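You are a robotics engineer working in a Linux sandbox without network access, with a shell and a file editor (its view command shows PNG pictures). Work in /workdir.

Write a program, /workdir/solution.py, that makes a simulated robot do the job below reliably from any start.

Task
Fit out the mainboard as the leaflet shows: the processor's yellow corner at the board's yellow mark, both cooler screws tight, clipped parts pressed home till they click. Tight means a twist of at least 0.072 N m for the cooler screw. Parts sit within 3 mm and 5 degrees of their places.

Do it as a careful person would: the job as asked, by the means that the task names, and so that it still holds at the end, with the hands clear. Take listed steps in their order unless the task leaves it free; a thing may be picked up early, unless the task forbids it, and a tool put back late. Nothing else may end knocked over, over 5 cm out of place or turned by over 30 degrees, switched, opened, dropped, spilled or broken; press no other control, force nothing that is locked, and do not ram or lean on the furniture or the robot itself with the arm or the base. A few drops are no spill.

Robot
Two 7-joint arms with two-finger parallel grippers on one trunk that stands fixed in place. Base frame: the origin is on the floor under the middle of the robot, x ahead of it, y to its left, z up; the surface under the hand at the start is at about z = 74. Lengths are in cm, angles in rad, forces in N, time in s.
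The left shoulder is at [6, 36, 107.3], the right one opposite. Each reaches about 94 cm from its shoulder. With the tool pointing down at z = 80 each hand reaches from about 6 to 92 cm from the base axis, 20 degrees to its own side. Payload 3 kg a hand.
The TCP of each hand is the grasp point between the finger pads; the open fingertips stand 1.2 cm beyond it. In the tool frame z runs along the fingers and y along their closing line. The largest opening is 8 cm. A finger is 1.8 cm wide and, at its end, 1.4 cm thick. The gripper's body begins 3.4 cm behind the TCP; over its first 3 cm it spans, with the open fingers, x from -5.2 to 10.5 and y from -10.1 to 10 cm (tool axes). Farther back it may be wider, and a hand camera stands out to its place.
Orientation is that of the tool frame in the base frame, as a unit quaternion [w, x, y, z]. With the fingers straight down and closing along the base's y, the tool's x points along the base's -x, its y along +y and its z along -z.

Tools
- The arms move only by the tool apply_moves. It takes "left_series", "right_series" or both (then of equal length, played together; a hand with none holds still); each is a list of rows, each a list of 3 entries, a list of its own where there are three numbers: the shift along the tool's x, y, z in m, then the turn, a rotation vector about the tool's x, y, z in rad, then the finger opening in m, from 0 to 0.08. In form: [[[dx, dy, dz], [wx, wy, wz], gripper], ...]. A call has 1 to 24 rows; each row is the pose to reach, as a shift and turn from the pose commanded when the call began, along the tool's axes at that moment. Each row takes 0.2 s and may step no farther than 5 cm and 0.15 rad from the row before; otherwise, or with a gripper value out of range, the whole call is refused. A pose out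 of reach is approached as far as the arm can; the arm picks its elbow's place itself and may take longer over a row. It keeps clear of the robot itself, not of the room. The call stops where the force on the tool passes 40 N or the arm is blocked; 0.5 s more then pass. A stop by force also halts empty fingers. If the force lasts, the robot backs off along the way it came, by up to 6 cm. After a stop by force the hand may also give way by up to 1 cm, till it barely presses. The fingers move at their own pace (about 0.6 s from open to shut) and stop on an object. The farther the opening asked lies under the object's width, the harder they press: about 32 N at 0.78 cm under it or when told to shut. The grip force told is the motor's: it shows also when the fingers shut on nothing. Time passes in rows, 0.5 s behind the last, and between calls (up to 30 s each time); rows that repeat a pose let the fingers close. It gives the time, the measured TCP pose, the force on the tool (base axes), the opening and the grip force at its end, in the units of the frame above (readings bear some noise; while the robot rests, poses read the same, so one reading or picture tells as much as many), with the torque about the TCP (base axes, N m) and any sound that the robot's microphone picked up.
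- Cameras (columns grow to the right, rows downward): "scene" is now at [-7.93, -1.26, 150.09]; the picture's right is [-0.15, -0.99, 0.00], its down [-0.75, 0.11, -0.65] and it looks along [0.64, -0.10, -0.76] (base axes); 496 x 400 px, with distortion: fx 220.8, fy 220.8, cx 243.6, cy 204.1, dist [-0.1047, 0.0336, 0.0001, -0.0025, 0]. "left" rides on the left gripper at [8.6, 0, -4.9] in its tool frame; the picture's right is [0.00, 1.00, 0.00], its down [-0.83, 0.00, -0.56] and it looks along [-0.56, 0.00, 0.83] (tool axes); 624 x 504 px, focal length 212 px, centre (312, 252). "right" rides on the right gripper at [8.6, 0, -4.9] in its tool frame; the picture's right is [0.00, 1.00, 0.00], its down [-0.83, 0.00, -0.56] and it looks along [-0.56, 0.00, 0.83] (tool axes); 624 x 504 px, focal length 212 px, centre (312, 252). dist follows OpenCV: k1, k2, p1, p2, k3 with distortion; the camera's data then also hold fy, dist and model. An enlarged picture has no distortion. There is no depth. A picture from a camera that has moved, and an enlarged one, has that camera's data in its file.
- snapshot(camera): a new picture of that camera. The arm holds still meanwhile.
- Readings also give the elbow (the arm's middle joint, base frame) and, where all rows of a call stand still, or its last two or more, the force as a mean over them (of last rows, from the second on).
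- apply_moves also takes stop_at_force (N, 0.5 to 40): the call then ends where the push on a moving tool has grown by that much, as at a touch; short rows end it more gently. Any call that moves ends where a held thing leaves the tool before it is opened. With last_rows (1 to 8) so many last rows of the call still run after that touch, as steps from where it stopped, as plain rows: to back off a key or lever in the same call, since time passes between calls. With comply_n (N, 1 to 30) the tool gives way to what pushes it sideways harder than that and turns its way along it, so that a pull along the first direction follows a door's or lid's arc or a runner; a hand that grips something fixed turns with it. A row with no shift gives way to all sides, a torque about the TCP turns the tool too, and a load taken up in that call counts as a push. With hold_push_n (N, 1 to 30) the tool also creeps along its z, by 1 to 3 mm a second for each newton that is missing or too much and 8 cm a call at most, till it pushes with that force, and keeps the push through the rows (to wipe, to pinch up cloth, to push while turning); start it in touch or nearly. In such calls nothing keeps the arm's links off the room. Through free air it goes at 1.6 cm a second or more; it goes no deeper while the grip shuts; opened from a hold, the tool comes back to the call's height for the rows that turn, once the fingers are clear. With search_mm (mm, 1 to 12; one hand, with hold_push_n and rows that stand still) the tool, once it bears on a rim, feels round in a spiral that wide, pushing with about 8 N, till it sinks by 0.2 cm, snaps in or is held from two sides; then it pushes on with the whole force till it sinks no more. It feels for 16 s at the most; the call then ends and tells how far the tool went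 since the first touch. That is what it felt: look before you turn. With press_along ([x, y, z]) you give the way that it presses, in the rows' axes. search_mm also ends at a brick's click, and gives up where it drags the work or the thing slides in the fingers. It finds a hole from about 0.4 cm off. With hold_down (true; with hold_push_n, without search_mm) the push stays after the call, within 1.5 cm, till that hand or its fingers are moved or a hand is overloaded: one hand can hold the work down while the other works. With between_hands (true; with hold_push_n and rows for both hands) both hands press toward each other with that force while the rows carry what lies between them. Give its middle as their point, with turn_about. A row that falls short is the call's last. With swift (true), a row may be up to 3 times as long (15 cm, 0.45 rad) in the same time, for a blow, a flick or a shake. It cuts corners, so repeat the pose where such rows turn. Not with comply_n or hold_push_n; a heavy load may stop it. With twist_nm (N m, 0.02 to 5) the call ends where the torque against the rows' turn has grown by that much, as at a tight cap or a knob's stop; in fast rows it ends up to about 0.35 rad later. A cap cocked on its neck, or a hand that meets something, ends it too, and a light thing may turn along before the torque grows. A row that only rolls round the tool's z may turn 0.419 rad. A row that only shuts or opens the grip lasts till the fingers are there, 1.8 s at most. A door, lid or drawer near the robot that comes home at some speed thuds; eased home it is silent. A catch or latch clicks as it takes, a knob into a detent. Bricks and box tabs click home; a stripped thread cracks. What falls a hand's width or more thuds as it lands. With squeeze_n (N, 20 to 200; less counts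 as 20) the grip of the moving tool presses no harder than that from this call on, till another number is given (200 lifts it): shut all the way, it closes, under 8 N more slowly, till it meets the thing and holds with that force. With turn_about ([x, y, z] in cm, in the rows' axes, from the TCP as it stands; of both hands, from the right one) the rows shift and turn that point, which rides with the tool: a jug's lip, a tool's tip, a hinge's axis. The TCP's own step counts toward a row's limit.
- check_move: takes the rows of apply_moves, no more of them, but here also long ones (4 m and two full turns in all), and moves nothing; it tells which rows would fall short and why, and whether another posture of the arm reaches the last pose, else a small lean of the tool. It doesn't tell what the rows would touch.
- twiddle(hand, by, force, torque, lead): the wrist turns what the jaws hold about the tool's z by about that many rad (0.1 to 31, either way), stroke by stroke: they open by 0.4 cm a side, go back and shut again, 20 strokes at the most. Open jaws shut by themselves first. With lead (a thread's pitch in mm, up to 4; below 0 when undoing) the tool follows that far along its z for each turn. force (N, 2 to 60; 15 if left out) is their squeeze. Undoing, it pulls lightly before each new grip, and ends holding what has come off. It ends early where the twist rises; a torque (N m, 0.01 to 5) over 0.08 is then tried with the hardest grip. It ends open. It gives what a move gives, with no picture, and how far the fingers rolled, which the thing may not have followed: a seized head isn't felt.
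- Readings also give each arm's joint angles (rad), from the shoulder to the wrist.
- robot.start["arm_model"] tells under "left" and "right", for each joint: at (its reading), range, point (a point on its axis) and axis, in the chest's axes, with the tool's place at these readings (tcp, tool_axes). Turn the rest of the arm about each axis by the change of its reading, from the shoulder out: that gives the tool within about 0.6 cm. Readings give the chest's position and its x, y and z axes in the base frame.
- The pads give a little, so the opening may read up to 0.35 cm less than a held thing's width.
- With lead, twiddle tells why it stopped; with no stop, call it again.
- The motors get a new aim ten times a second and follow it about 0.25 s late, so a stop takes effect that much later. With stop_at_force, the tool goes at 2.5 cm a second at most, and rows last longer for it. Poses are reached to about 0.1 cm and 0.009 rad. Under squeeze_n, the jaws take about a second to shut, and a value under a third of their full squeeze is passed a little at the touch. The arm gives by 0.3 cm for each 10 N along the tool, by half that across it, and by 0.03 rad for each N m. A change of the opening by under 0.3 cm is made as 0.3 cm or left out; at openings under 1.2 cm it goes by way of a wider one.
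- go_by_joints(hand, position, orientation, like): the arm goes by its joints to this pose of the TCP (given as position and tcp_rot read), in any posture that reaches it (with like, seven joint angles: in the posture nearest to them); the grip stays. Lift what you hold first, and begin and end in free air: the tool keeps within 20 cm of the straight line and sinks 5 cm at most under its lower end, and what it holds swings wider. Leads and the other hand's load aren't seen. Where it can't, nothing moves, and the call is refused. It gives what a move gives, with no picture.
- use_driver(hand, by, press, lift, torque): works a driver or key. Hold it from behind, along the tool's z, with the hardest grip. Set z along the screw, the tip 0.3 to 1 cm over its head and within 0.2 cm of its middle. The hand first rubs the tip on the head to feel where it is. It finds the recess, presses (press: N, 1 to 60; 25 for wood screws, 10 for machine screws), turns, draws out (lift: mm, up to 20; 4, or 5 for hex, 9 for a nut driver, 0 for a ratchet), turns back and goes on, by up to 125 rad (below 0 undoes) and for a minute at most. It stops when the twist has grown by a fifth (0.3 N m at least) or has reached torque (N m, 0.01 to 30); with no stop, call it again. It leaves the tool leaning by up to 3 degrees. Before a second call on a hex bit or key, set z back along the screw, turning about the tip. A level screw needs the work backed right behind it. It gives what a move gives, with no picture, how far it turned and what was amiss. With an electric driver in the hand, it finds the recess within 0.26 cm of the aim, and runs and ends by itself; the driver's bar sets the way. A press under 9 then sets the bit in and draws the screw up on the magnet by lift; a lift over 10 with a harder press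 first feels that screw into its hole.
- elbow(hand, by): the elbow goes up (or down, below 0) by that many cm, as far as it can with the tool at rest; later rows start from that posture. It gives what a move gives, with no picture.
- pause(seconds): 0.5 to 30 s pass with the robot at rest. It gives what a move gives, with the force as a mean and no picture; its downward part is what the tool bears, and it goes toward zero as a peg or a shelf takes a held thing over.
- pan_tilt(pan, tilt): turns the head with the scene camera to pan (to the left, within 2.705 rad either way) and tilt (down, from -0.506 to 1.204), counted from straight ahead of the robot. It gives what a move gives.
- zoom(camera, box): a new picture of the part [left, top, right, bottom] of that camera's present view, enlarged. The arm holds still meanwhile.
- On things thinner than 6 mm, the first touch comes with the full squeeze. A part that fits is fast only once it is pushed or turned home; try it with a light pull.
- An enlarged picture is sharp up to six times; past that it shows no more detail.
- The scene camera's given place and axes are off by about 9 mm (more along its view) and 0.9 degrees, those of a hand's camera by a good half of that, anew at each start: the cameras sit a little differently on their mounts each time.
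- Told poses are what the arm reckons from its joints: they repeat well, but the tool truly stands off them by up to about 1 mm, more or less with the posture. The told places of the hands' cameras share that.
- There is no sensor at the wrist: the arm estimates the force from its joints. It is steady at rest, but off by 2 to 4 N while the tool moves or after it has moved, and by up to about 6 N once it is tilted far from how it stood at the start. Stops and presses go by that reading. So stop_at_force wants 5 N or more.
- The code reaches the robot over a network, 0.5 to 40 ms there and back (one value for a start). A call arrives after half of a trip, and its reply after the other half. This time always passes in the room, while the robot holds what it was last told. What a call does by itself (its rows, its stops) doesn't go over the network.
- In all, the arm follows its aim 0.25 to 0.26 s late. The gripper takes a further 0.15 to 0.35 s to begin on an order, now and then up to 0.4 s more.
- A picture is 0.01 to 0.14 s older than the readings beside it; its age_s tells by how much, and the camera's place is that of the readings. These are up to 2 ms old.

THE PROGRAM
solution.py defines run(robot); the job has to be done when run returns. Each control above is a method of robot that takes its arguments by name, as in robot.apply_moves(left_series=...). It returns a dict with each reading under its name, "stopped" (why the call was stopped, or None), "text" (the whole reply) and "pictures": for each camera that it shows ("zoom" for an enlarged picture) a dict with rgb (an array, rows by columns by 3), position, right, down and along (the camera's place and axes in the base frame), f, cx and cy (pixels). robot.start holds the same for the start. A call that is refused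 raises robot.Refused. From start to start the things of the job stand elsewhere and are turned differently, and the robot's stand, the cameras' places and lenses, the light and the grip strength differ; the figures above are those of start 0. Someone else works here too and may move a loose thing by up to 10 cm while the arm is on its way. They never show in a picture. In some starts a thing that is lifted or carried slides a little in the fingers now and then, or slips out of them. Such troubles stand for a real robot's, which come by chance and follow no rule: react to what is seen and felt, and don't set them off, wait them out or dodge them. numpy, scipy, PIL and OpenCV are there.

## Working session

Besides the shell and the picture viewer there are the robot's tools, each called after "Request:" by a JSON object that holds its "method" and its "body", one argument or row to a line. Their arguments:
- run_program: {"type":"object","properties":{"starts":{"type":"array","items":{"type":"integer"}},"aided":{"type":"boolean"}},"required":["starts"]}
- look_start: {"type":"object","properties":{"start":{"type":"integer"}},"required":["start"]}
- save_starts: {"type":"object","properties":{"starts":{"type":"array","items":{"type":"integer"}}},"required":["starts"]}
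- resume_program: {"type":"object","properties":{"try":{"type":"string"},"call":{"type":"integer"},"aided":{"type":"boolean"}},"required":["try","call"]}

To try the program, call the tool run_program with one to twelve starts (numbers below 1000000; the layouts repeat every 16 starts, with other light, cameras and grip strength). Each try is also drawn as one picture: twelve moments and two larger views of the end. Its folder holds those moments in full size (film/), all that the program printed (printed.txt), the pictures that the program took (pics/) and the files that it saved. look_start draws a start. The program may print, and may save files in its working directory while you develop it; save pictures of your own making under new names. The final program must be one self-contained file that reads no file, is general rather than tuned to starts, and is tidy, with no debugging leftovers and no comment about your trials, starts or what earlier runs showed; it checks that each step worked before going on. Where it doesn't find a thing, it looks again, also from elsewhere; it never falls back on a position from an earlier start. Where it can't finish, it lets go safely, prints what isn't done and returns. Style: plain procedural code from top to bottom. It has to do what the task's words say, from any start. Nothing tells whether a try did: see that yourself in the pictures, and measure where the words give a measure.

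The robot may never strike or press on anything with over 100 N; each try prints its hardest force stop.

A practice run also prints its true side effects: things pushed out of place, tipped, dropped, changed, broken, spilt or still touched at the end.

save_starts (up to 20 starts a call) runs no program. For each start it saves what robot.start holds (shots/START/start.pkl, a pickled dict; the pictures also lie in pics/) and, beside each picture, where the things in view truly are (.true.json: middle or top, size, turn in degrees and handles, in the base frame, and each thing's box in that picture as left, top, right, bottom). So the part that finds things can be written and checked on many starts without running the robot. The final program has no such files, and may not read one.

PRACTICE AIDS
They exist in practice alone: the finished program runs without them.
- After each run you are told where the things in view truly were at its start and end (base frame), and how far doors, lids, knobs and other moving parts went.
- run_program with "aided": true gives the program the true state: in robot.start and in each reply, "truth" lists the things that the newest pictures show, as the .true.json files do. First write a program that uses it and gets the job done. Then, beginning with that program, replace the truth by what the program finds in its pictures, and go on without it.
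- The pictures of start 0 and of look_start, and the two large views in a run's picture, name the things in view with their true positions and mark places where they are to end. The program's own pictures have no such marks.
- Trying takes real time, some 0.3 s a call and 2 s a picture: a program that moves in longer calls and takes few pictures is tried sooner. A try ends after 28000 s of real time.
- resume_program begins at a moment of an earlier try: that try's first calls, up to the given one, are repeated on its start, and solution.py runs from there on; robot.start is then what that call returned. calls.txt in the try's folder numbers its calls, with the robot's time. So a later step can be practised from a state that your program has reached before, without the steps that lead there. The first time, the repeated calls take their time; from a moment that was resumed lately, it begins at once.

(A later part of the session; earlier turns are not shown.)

```bash
cd /workdir && cp dev/final_047.py solution.py && wc -l solution.py src/*
```

```text
  2631 solution.py
    92 src/a_base.py
   225 src/b_models.py
    69 src/c1_arm.py
    65 src/c2_clear.py
   258 src/c_move.py
   383 src/d_see.py
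    68 src/e_look.py
   259 src/f_find.py
   229 src/f_locate.py
   389 src/g_plan.py
   221 src/h_hold.py
   265 src/i_fit.py
   108 src/j_screws.py
    50 src/k_run.py
  5312 total
```

```bash
cd /workdir && cat src/h_hold.py
```

```text
# ---------------------------------------------------------------- holding

IN_PADS = np.array([1, 0, 1, 0, 1, 0])  # how a thing can slide between the fingers, in the tool's axes


def held_pose(hand):
    return tool(hand) @ S.held[hand][1]


def goal_for(hand, pose):
    """The tool's pose that puts the held thing at this pose."""
    return pose @ inverse(S.held[hand][1])


def held_fit(name, view, before):
    """Fits a held thing to a picture: where it was, where it may have sagged to, else wherever it fits."""
    pivot, spread = view.tool @ shift(z=0.6), np.array([0.1, 0.1, 0.1, 0.02, 0.03, 0.02])
    best = refine(name, [view], before, before, spread, pivot)
    sag = unit(-view.tool[2, :3] * IN_PADS[:3])
    reach = 0.2 * model_of(name).radius + 0.2
    near = [shift(*depth * sag) for depth in (0.13, 0.26, 0.4)]
    far = [nudge(slide) for slide in S.random.uniform(-1, 1, (120, 6)) * [0.6 * reach, 0, reach, 0, 0.12, 0]]
    lever = apply(inverse(pivot) @ before, model_of(name).middle)
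    drooped = [turn("y", pitch) for pitch in range(-90, 91, 6)
               if name in CARDS and apply(pivot @ turn("y", pitch), lever)[2] < apply(pivot, lever)[2]]
    for good, slides, gain, looser in ((0.93, near, 0.04, 1), (0.66, far + drooped, 0.17, 2)):
        if best[1] < good:
            starts = pivot @ np.array(slides) @ inverse(pivot) @ before
            fits = [refine(name, [view], start, start, spread * looser, pivot, reach=0.15 * looser) for start in starts]
            best = max([best] + [found for found in fits if found[1] > best[1] + gain], key=lambda found: found[1])
    return best


def in_hand(hand):
    """Measures how the held thing sits in the fingers. Gives the angle by which it has turned in them."""
    name, grip = S.held[hand]
    model = model_of(name)
    view = photograph(hand, apply(held_pose(hand), model.middle), 1.1 * model.radius + 0.3)
    check_holds()
    pose, match = held_fit(name, view, view.tool @ grip)
    keep("held", view, pose=pose, name=name)  #dbg
    print("in hand", name, six(inverse(view.tool) @ pose @ inverse(grip)), round(match, 2), width(hand))  #dbg
    if match > 0.7 * clear_match(name):
        S.held[hand] = name, inverse(view.tool) @ pose
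    return apart(grip, S.held[hand][1])[1]


def stand_off(name, grasp, pose=None, opening=0.0):
    """How far the hand has to back off from this grasp for its fingertips to be clear of the thing.

    Given the thing's pose, the fingers, at this opening, are to be clear of the things round it as well.
    """
    backs = np.arange(1, 9, 0.25)
    poses = np.array([grasp @ shift(z=-back) for back in backs])
    clear = gaps(poses, hand_boxes(0), model_of(name).boxes, -np.inf) > 0.6
    if pose is not None:
        clear &= gaps(pose @ poses @ shift(z=0.3), hand_boxes(opening), obstacles(name)) > 0.15
    return backs[clear.argmax()] if clear.any() else backs[-1]


def reach_in(hand, goal, back, force):
    """Moves the open fingers round a thing from back cm away; draws back if they meet something."""
    settle(hand, goal @ shift(z=0.3 - back), 0.07)
    for _ in range(2):
        if not move(hand, goal, 0.4, stop_at_force=force)["stopped"]:
            break
    print("reach in", six(inverse(goal) @ tool(hand)))  #dbg
    if apart(tool(hand), goal)[0] > 0.25:
        move(hand, goal @ shift(z=-back), 1)
        raise Trouble("the fingers met something")
    settle(hand, goal, 0.06)


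def grip_shut(hand, name, pose, hold, askew=0.0):
    """Shuts the fingers on a thing; tells whether they hold it. Caught askew, it may seem that much wider."""
    set_fingers(hand, 0)
    if S.reading[hand + "_gripper_force"] < 10:
        stay(hand, 4)
    print("shut", width(hand), hold.span, brief(S.reading, {hand + "_series": 0}))  #dbg
    if not max(hold.least, 0.15) < width(hand) < hold.span + 0.16 + askew:
        set_fingers(hand, hold.opening)
        return False
    S.held[hand] = name, nudge(IN_PADS * six_of(inverse(tool(hand)) @ pose @ hold.reach)) @ inverse(hold.grasp)
    return True


def pick(name, plan, rise=3.5):
    """Takes a thing up."""
    hand, hold, model = plan.hand, plan.hold, model_of(name)
    print("pick", name, hand, six(hold.reach @ DOWN), float(hold.opening))  #dbg
    pose, back = plan.pose, stand_off(name, hold.reach, plan.pose, hold.opening)
    set_fingers(hand, hold.opening)
    travel(hand, pose @ hold.reach @ shift(z=-back))
    view = photograph(hand, middle_of(name), 1.2 * model.radius + 0.3)
    if in_sight(name, view, pose):
        freedom = LEVEL * [1, 1, 1, 1, 1, name not in SCREWS or abs(pose[2, 2]) < 0.9]
        pose, match = fit(name, [view], pose, min(0.15, 0.1 * model.radius), freedom)
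        keep(name, view, pose=pose)  #dbg
        print("hover", name, six(inverse(plan.pose) @ pose), round(match, 2), back)  #dbg
        if match < 0.75 * clear_match(name) or apart(pose @ hold.reach, plan.pose @ hold.reach)[0] > 0.6:
            raise Trouble(f"the {name} is no longer where it was")
    S.things[name] = S.origin = pose
    goal = pose @ hold.reach
    reach_in(hand, goal, back, 8)
    if not grip_shut(hand, name, pose, hold, 0.06 * hold.span if hold.square else 0.35):
        move(hand, goal @ shift(z=-back), 1)
        raise Trouble(f"the fingers did not get hold of the {name}")
    if move(hand, raised(tool(hand), rise), 0.7)["stopped"]:
        raise Trouble(f"the {name} does not come free")


def touch(plan):
    """Sets the shut fingers on top of a thing."""
    set_fingers(plan.hand, 0)
    travel(plan.hand, raised(plan.touch, 1.5))
    settle(plan.hand, raised(plan.touch, 1.1), 0.08)
    S.idle, S.sounds = np.array(S.reading[plan.hand + "_force"]), ""
    move(plan.hand, raised(plan.touch, -0.8), 0.3, stop_at_force=6)


def drag(name, plan):
    """Slides a flat thing over the table with the shut fingers on top of it."""
    touch(plan)
    down = S.aim[plan.hand][:3, :3].T @ [0, 0, -1]
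    move(plan.hand, plan.step @ S.aim[plan.hand], 0.4, hold_push_n=8, press_along=down.tolist())
    print("dragged", six(inverse(plan.step @ plan.touch) @ tool(plan.hand)), brief(S.reading, {plan.hand + "_series": 0}))  #dbg
    middle = middle_of(name) + (tool(plan.hand) - plan.touch)[:3, 3]
    put(name, shift(*middle[:2]) @ resting(name, S.things[name]))
    move(plan.hand, raised(tool(plan.hand), 3), 0.7)


def release(hand, others):
    """Opens the fingers as far as the others leave room, and draws them back."""
    name, grip = S.held[hand]
    S.things[name], S.held[hand] = held_pose(hand), None
    widest = np.clip(np.ptp(pinched(model_of(name).edge, inverse(grip), 0.25)), width(hand), width(hand) + 0.6)
    openings = widest + np.array([0.45, 0.65, 0.9, 1.2, 1.6])
    room = hand_gaps(np.tile(raised(tool(hand), -0.2), (5, 1, 1)), openings, others, -np.inf)
    set_fingers(hand, openings[room > 0.15].max(initial=openings[0]))
    move(hand, tool(hand) @ shift(z=-stand_off(name, inverse(grip))), 0.7)


def strain_at(hand, places, wider):
    """The strain of having the held thing at each of the places, with room to open the fingers wider.

    If there is no other way, the fingers may brush against things.
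    """
    poses = goal_for(hand, np.reshape(places, (-1, 4, 4)))
    for slack in (0, 0.15, 0.3):
        costs = strain(hand, poses, np.full(len(poses), width(hand) + wider), obstacles(), slack=slack)
        if np.isfinite(costs).any():
            break
    return costs


def put_down(hand, places):
    """Sets the held thing down at the handiest of the places."""
    name = S.held[hand][0]
    costs = strain_at(hand, places, 0.6) + [apart(place, held_pose(hand))[0] / 100 for place in places]
    if not np.isfinite(costs).any():
        raise NoWay(f"there is no place for the {name}")
    place = places[costs.argmin()]
    print("put down", name, show(place))  #dbg
    travel(hand, goal_for(hand, raised(place, 3)))
    if in_hand(hand) > 8:
        travel(hand, goal_for(hand, raised(place, 3)))
    settle(hand, goal_for(hand, raised(place, 2.6)), 0.08)
    move(hand, goal_for(hand, raised(place, -0.15)), 0.3, stop_at_force=6)
    release(hand, obstacles())
    S.things[name] = place


def meet(giver):
    """Brings the held part and the other hand together. Gives the hold that this hand is to take."""
    (name, grip), taker = S.held[giver], other_hand(giver)
    park(taker)
    for hold, place in handovers(name, giver, inverse(grip), width(giver), taking_costs(name, taker), slack=0.15):
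        goal, ready = goal_for(giver, place), place @ hold.grasp @ shift(z=-stand_off(name, hold.grasp) - 4)
        if route(giver, S.aim[giver], goal, all_but(giver)) \
                and route(taker, S.aim[taker], ready, joined(obstacles(), placed(carried(giver), goal))):
            print("handover", show(place), six(hold.grasp @ DOWN), hold.span)  #dbg
            set_fingers(taker, hold.opening)
            travel(giver, goal)
            travel(taker, ready, alone=False)
            return hold
    raise NoWay(f"the {name} cannot be passed to the other hand")


def seen_by_taker(giver, grasp):
    """The pose of the part in the one hand as the other hand's camera sees it."""
    name, before = S.held[giver][0], held_pose(giver)
    model = model_of(name)
    view = photograph(other_hand(giver), apply(before, model.middle), 1.1 * model.radius + 0.4)
    sight = np.linalg.qr((before[:3, 3] - camera(view)[:3, 3])[:, None], "complete")[0]
    pivot = shift(*(before @ grasp)[:3, 3])
    pivot[:3, :3] = sight * np.linalg.det(sight)
    pose, match = refine(name, [view], before, before, np.array([0.05, 0.2, 0.2, 0.015, 0.015, 0.015]), pivot,
                         placed(hand_boxes(width(giver)), tool(giver)), 0.25)
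    keep("taker", view, pose=pose, name=name)  #dbg
    print("taker sees", six(inverse(before @ grasp) @ pose @ grasp), round(match, 2))  #dbg
    return pose if match > 0.7 * clear_match(name) else before


def hand_over(giver):
    """Passes the held part to the other hand, in a hold with which that one can seat it."""
    name, taker, hold = S.held[giver][0], other_hand(giver), meet(giver)
    back = stand_off(name, hold.grasp) + 0.4
    if in_hand(giver) > 8:
        raise Trouble(f"the {name} has turned in the fingers")
    move(taker, held_pose(giver) @ hold.grasp @ shift(z=-back), 1.5, stop_at_force=8)
    pose = seen_by_taker(giver, hold.grasp)
    checkpoint("meeting")  #dbg
    reach_in(taker, pose @ hold.grasp, back, 6)
    if not grip_shut(taker, name, pose, hold, 0.1 * hold.span):
        move(taker, pose @ hold.grasp @ shift(z=-back - 4), 1)
        raise Trouble(f"the other hand did not get hold of the {name}")
    release(giver, placed(hand_boxes(width(taker)), tool(taker)))
    move(giver, tool(giver) @ shift(z=-5), 2)
    in_hand(taker)
```

```bash
cd /workdir && cat src/i_fit.py src/j_screws.py src/k_run.py
```

```text
# ---------------------------------------------------------------- fitting a part

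ROUND_ABOUT = np.array([(0, 0), (0, 0), (1, 0), (-1, 0), (0, 1), (0, -1), (1, 1), (-1, -1), (1, -1), (-1, 1)])


def sight_board(hand, point):
    """Measures the board's pose by the dots round a point on it. Tells whether they were seen."""
    board = S.things["board"]
    for target, half in ((0.8 * point * [1, 1, 0], 6), (0 * point, 11)):
        view = photograph(hand, apply(board, target), half)
        match = match_dots(view, board, 0.3) or match_dots(view, board, 1.5)
        keep("dots", view)  #dbg
        print("dots", match and (six(inverse(board) @ match[0]), len(match[1])))  #dbg
        if match and len(match[1]) >= 10:
            put("board", levelled(match[0]))
            return True
    return False


def best_seat(hand):
    """The handiest way to seat the part as it is held; None if there is none."""
    seats = PARTS[S.held[hand][0]].seats
    costs = strain_at(hand, S.things["board"] @ seats, 0.4)
    print("seat costs", costs.min().round(1))  #dbg
    return seats[costs.argmin()] if np.isfinite(costs).any() else None


def over_seat(hand, seat, height):
    return goal_for(hand, raised(S.things["board"] @ seat, height))


def off_seat(hand, seat):
    """The held thing's pose as seen from its seat."""
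    return inverse(S.things["board"] @ seat) @ held_pose(hand)


def push_down(hand, force, count, **options):
    way = S.aim[hand][:3, :3].T @ [0, 0, -1]
    return stay(hand, count, hold_push_n=force, press_along=way.tolist(), **options)


def bear_down(hand, force):
    """Takes a step toward pressing with this force, and straight down, although the arm gives slantwise."""
    felt = S.reading[hand + "_force"] - S.idle
    down = 0.04 * np.clip(force - felt[2], -20, 7)
    inward = unit((shoulder(hand) - tool(hand)[:3, 3])[:2])
    move(hand, shift(*(0.007 * felt[:2] + 0.15 * down * inward), -down) @ S.aim[hand])


def ease_off(hand):
    """Takes the push off what the hand bears on."""
    for _ in range(5):
        if S.reading[hand + "_force"][2] - S.idle[2] > 4:
            bear_down(hand, 0)
    print("eased", brief(S.reading, {hand + "_series": 0}))  #dbg


def bring_over(hand, seat, height):
    """Brings the held thing above its seat and measures the board from there.

    If the thing hides the dots, the board is measured from a little aside, else with the other hand's camera.
    """
    for aside in (shift(), shift(0, 4, 5), shift(0, -4, 5)):
        try:
            travel(hand, over_seat(hand, aside @ seat, height))
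        except NoWay:
            continue
        if sight_board(hand, seat[:3, 3]):
            break
    else:
        park(hand)
        locate("board")
    if apart(tool(hand), over_seat(hand, seat, height))[0] > 1:
        travel(hand, over_seat(hand, seat, height))


def lower(hand, seat, aside):
    """Lowers the held part onto its seat, a little aside, till it touches. Tells whether it has gone in."""
    name = S.held[hand][0]
    kind, aim, turned = PARTS[name], seat @ shift(*aside), in_hand(hand)
    if turned > 15 and name not in SCREWS or turned > 3 and best_seat(hand) is None:
        raise Trouble(f"the {name} has turned in the fingers")
    settle(hand, over_seat(hand, aim, kind.entry + 0.3))
    S.idle = np.array(S.reading[hand + "_force"])
    print("over", six(off_seat(hand, seat)))  #dbg
    for _ in range(2):
        move(hand, over_seat(hand, aim, -0.1), 0.15, stop_at_force=6)
        print("lowered", six(off_seat(hand, seat)))  #dbg
        if off_seat(hand, seat)[2, 3] < kind.home:
            return True
    return False


def back_up(hand, seat):
    """Lifts the held part off its seat and measures the board anew."""
    move(hand, raised(tool(hand), PARTS[S.held[hand][0]].entry + 0.9 - off_seat(hand, seat)[2, 3]), 0.5)
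    sight_board(hand, seat[:3, 3])


def lay_in(hand, seat):
    """Lays a loose part into its seat; where it catches, tries again a little aside."""
    name = S.held[hand][0]
    for aside in 0.09 * ROUND_ABOUT:
        if lower(hand, seat, aside):
            if name not in SCREWS:
                push_down(hand, 8, 4)
                ease_off(hand)
            return
        back_up(hand, seat)
    raise Trouble(f"the {name} does not go into its seat")


def press_home(hand):
    """Pushes down ever harder till the clips snap, and eases off again; tells whether they did."""
    for _ in range(14):
        if "snap" in S.sounds or S.reading[hand + "_force"][2] - S.idle[2] > 31:
            break
        bear_down(hand, 34)
        print("push", show(tool(hand)), brief(S.reading, {hand + "_series": 0}))  #dbg
    ease_off(hand)
    return "snap" in S.sounds


def clip_in(hand, seat):
    """Presses a part home till it clicks; where it catches, feels round for the way in."""
    name, S.sounds = S.held[hand][0], ""
    for attempt, aside in enumerate(0.09 * ROUND_ABOUT[:6]):
        entered = lower(hand, seat, aside)
        if attempt and not entered:
            push_down(hand, 14, 4, search_mm=4)
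            print("searched", six(off_seat(hand, seat)), brief(S.reading, {hand + "_series": 0}))  #dbg
        if (entered or attempt) and press_home(hand) or "snap" in S.sounds:
            return
        lopsided = tool(hand)[2, 2] > -0.96 or np.hypot(*(tool(hand) - held_pose(hand))[:2, 3]) > 1.5
        if entered and (attempt > 1 or lopsided):
            release(hand, obstacles())
            S.tried[name] = []
            raise Trouble(f"the {name} has to be pressed home in its middle")
        back_up(hand, seat)
    raise Trouble(f"the {name} does not click home")


def press(name, plan):
    """Presses a part that stands in its seat home with the shut fingers."""
    touch(plan)
    if press_home(plan.hand):
        S.seats[name] = seat_taken(name, S.things[name])
        put(name, S.things["board"] @ S.seats[name])
    move(plan.hand, raised(tool(plan.hand), 3), 0.7)


def seat_taken(name, pose):
    """The seat in which a part with this pose sits; None if there is none."""
    highest = max(0.25, PARTS[name].home)
    for seat in PARTS[name].seats:
        away = inverse(S.things["board"] @ seat) @ pose
        lowest, angle = (-0.7, 10) if name in SCREWS else (-0.25, 3)
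        if np.hypot(*away[:2, 3]) < 0.2 and lowest < away[2, 3] < highest and apart(np.eye(4), away)[1] < angle:
            return seat
    return None


def seen_seated(hand, name):
    """Whether a picture shows the part to sit in its seat."""
    model, pose = model_of(name), S.things[name]
    view = photograph(hand, middle_of(name), 1.2 * model.radius + 0.3)
    spread = np.array([0.05, 0.05, 0.2, 0.03, 0.03, 0.01]) * np.repeat([1, 3 / model.radius], 3)
    found, match = refine(name, [view], pose, pose, spread, pose, obstacles(name))
    keep("after", view, pose=found, name=name)  #dbg
    print("after", six(inverse(pose) @ found), round(match, 2))  #dbg
    return match > 0.8 * clear_match(name) and seat_taken(name, found) is not None


def seat_part(hand):
    """Puts the held part into its seat, and notes it as seated once that is heard or seen."""
    name, seat = S.held[hand][0], best_seat(hand)
    if seat is None:
        raise Trouble(f"the {name} cannot be seated as it is held")
    kind = PARTS[name]
    bring_over(hand, seat, kind.entry + 1.6)
    checkpoint("over " + name)  #dbg
    if kind.clips:
        clip_in(hand, seat)
        S.seats[name] = seat
    else:
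        lay_in(hand, seat)
    print("seated", six(off_seat(hand, seat)))  #dbg
    release(hand, obstacles())
    put(name, S.things["board"] @ seat)
    move(hand, raised(tool(hand), 1.5))
    if not kind.clips and seen_seated(hand, name):
        S.seats[name] = seat


def let_go(hand):
    """Sets down what the hand holds: in its stand or on the bare table, else where it was taken, else anyhow."""
    name = S.held[hand][0]
    move(hand, raised(tool(hand), 2), 0.7)
    if name == "driver":
        return return_driver(hand)
    for places in (free_spots(name), [S.origin], free_spots(name, [resting(name, held_pose(hand))])):
        try:
            return put_down(hand, places)
        except NoWay:
            continue
    set_down_here(hand)


def set_down_here(hand):
    """Lowers the held thing till it touches, and lets it go."""
    move(hand, raised(tool(hand), TABLE - tool(hand)[2, 3]), 0.5, stop_at_force=6)
    release(hand, obstacles())


def recover():
    """Frees the hands after a mishap, and looks round if things may have been pushed."""
    for hand in HANDS:
        if S.held[hand]:
            let_go(hand)
    if S.doubt or "board" not in S.things:
        locate("board")
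        renew_stock()


def install(name):
    """Fetches a part and fits it, with new attempts after a mishap."""
    laid = False
    for attempt in range(14):
        try:
            recover()
            if name in S.seats:
                return
            if name in SCREWS and not S.before:
                S.before = look_round(middle_of("board") + [0, 0, 2], 14)
            locate(name)
            seat = None if PARTS[name].clips else seat_taken(name, S.things[name])
            if seat is not None:
                S.seats[name] = seat
                continue
            plan, purpose = plan_pick(name, laid)
            if purpose in ("drag", "press"):
                (drag if purpose == "drag" else press)(name, plan)
                continue
            pick(name, plan)
            in_hand(plan.hand)
            if purpose == "free":
                put_down(plan.hand, free_spots(name, [resting(name, held_pose(plan.hand))]))
            elif purpose == "lay":
                put_down(plan.hand, free_spots(name))
                laid = True
            elif best_seat(plan.hand) is None:
                checkpoint("picked " + name)  #dbg
                hand_over(plan.hand)
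                seat_part(other_hand(plan.hand))
            else:
                seat_part(plan.hand)
        except Trouble as trouble:
            print("Trying again:", trouble)
            trouble_seen(trouble)  #dbg
            if attempt % 3 == 2 and name in known(*S.seats):
                S.lost[name] = S.things.pop(name)  # perhaps something else has been taken for it
    if name not in S.seats:
        raise Trouble(f"the {name} could not be fitted")


# ---------------------------------------------------------------- the screws

def sight_tip(hand):
    """Measures where the held driver's tip is; the driver may have tipped in the fingers."""
    view = photograph(hand, apply(held_pose(hand), [0, 0, 6]), 4)
    check_holds()
    starts = [view.tool @ turn("y", pitch) @ S.held[hand][1] for pitch in (0, -1.3, 1.3, -2.6, 2.6, -4, 4)]
    spread = np.array([0.1, 0.1, 0.05, 0.01, 0.02, 0.01])
    fits = [refine("driver", [view], start, start, spread, view.tool, reach=0.3) for start in starts]
    found, match = max(fits, key=lambda found: found[1] + 0.1 * (found is fits[0]))
    keep("tip", view, pose=found, name="driver")  #dbg
    print("tip", six(inverse(held_pose(hand)) @ found), [round(f[1], 2) for f in fits])  #dbg
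    if match > 0.4:
        S.held[hand] = "driver", inverse(view.tool) @ found


def draw_out(hand, weight):
    """Takes the push and the twist off the bit, which else sticks in the screw's head."""
    move(hand, raised(S.aim[hand], 0.5))
    for _ in range(3):
        tip = shift(*held_pose(hand)[:3, 3])
        move(hand, tip @ turn("z", 1.5) @ inverse(tip) @ S.aim[hand])
        move(hand, raised(S.aim[hand], 0.3))
        print("draw", brief(S.reading, {hand + "_series": 0}))  #dbg
        if S.reading[hand + "_force"][2] > weight - 4.5:
            break
    move(hand, raised(S.aim[hand], 2), 0.5)


def tighten(hand, name):
    """Drives a screw in till it has sunk and the driver's clutch clicks."""
    heads = PARTS[name].seats @ shift(z=1.35)
    head = heads[strain_at(hand, S.things["board"] @ heads, 0).argmin()]
    bring_over(hand, head, 4)
    for aside in 0.15 * ROUND_ABOUT[:6]:
        sight_tip(hand)
        settle(hand, over_seat(hand, head @ shift(*aside), 0.5), 0.06)
        checkpoint("drive")  #dbg
        S.sounds, lowest, weight = "", np.inf, S.reading[hand + "_force"][2]
        for _ in range(6):
            push_down(hand, 12, 12)
            height = off_seat(hand, head)[2, 3]
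            print("drive", six(off_seat(hand, head)), brief(S.reading, {hand + "_series": 0}))  #dbg
            if "click" in S.sounds or height > lowest - 0.03 or height < -1.3:
                break
            lowest = height
        if "click" in S.sounds and height < -0.38:
            S.tight.append(name)
        draw_out(hand, weight)
        if name in S.tight:
            return
        sight_board(hand, head[:3, 3])
    del S.seats[name]
    raise Trouble(f"the {name} does not get tight")


def return_driver(hand):
    """Puts the driver back into its stand, turned as it stood if that can be done."""
    yaws = np.arange(-180, 180, 10)
    for attempt in range(4):
        place = driver_places(yaws)[(strain_at(hand, driver_places(yaws), 0.6) + np.abs(yaws)).argmin()]
        travel(hand, goal_for(hand, raised(place, 8)))
        view = photograph(hand, middle_of("stand"), 14)
        keep("stand", view, pose=S.things["stand"])  #dbg
        if renew("stand", [view]):
            continue
        sight_tip(hand)
        settle(hand, goal_for(hand, raised(place, 6.9)), 0.08)
        move(hand, goal_for(hand, raised(place, -0.2)), 0.5, stop_at_force=7)
        if attempt and held_pose(hand)[2, 3] > place[2, 3] + 1.5:
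            push_down(hand, 9, 4, search_mm=8)
            move(hand, raised(tool(hand), place[2, 3] - 0.2 - held_pose(hand)[2, 3]), 0.5, stop_at_force=7)
        print("driver back", six(inverse(place) @ held_pose(hand)))  #dbg
        if held_pose(hand)[2, 3] < place[2, 3] + 1.5:
            release(hand, obstacles())
            return put("driver", place)
        move(hand, raised(tool(hand), 1.5), 0.7)
    raise Trouble("the driver does not go back into its stand")


def driver_stands():
    return "driver" in S.things and S.things["driver"][2, 2] > 0.99 and S.things["driver"][2, 3] < TABLE + 2.2


def tighten_screws():
    """Fetches the electric driver, tightens both screws and puts it back, with new attempts after a mishap."""
    for _ in range(6):
        try:
            recover()
            for name in SCREWS:
                install(name)
            if len(S.tight) == 2 and driver_stands():
                return
            locate("driver")
            if driver_stands():
                S.in_stand = inverse(S.things["stand"]) @ S.things["driver"]
            plan = plan_driver()
            pick("driver", plan, rise=8)
            for name in SCREWS:
                if name not in S.tight:
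                    tighten(plan.hand, name)
            return return_driver(plan.hand)
        except Trouble as trouble:
            print("Trying again:", trouble)
            trouble_seen(trouble)  #dbg
    raise Trouble("the work with the driver could not be finished")


# ---------------------------------------------------------------- the job

def get_ready():
    """Finds all things, with new attempts if that fails."""
    for _ in range(3):
        try:
            return prepare()
        except Trouble as trouble:
            print("Looking again:", trouble)
            trouble_seen(trouble)  #dbg
    raise Trouble("the things could not be found")


def clear_hands():
    """Sets down whatever is still held, and takes the hands away from the work."""
    for hand in HANDS:
        for step in (let_go, set_down_here):
            try:
                if S.held[hand]:
                    step(hand)
            except Trouble as trouble:
                print("While letting go:", trouble)
    for hand in HANDS:
        try:
            park(hand)
        except Trouble as trouble:
            print("While drawing back:", trouble)


def run(robot):
    start_up(robot)
    try:
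        get_ready()
        for name in 2 * list(PARTS):  # the second round is for a part that has come loose again
            install(name)
            checkpoint(name)  #dbg
            if name == SCREWS[-1]:
                tighten_screws()
                checkpoint("tight")  #dbg
    except Trouble as trouble:
        print("Giving up:", trouble)
        say("Giving up:", trouble)  #dbg
    clear_hands()
    undone = [f"{name} not fitted" for name in PARTS if name not in S.seats]
    undone += [f"{name} not tight" for name in SCREWS if name not in S.tight]
    undone += ["driver not in its stand"] * (not driver_stands())
    print("Not done: " + ", ".join(undone) if undone else "All parts are fitted and both screws are tight.")
    say(S.calls, undone or "ALL DONE")  #dbg
```

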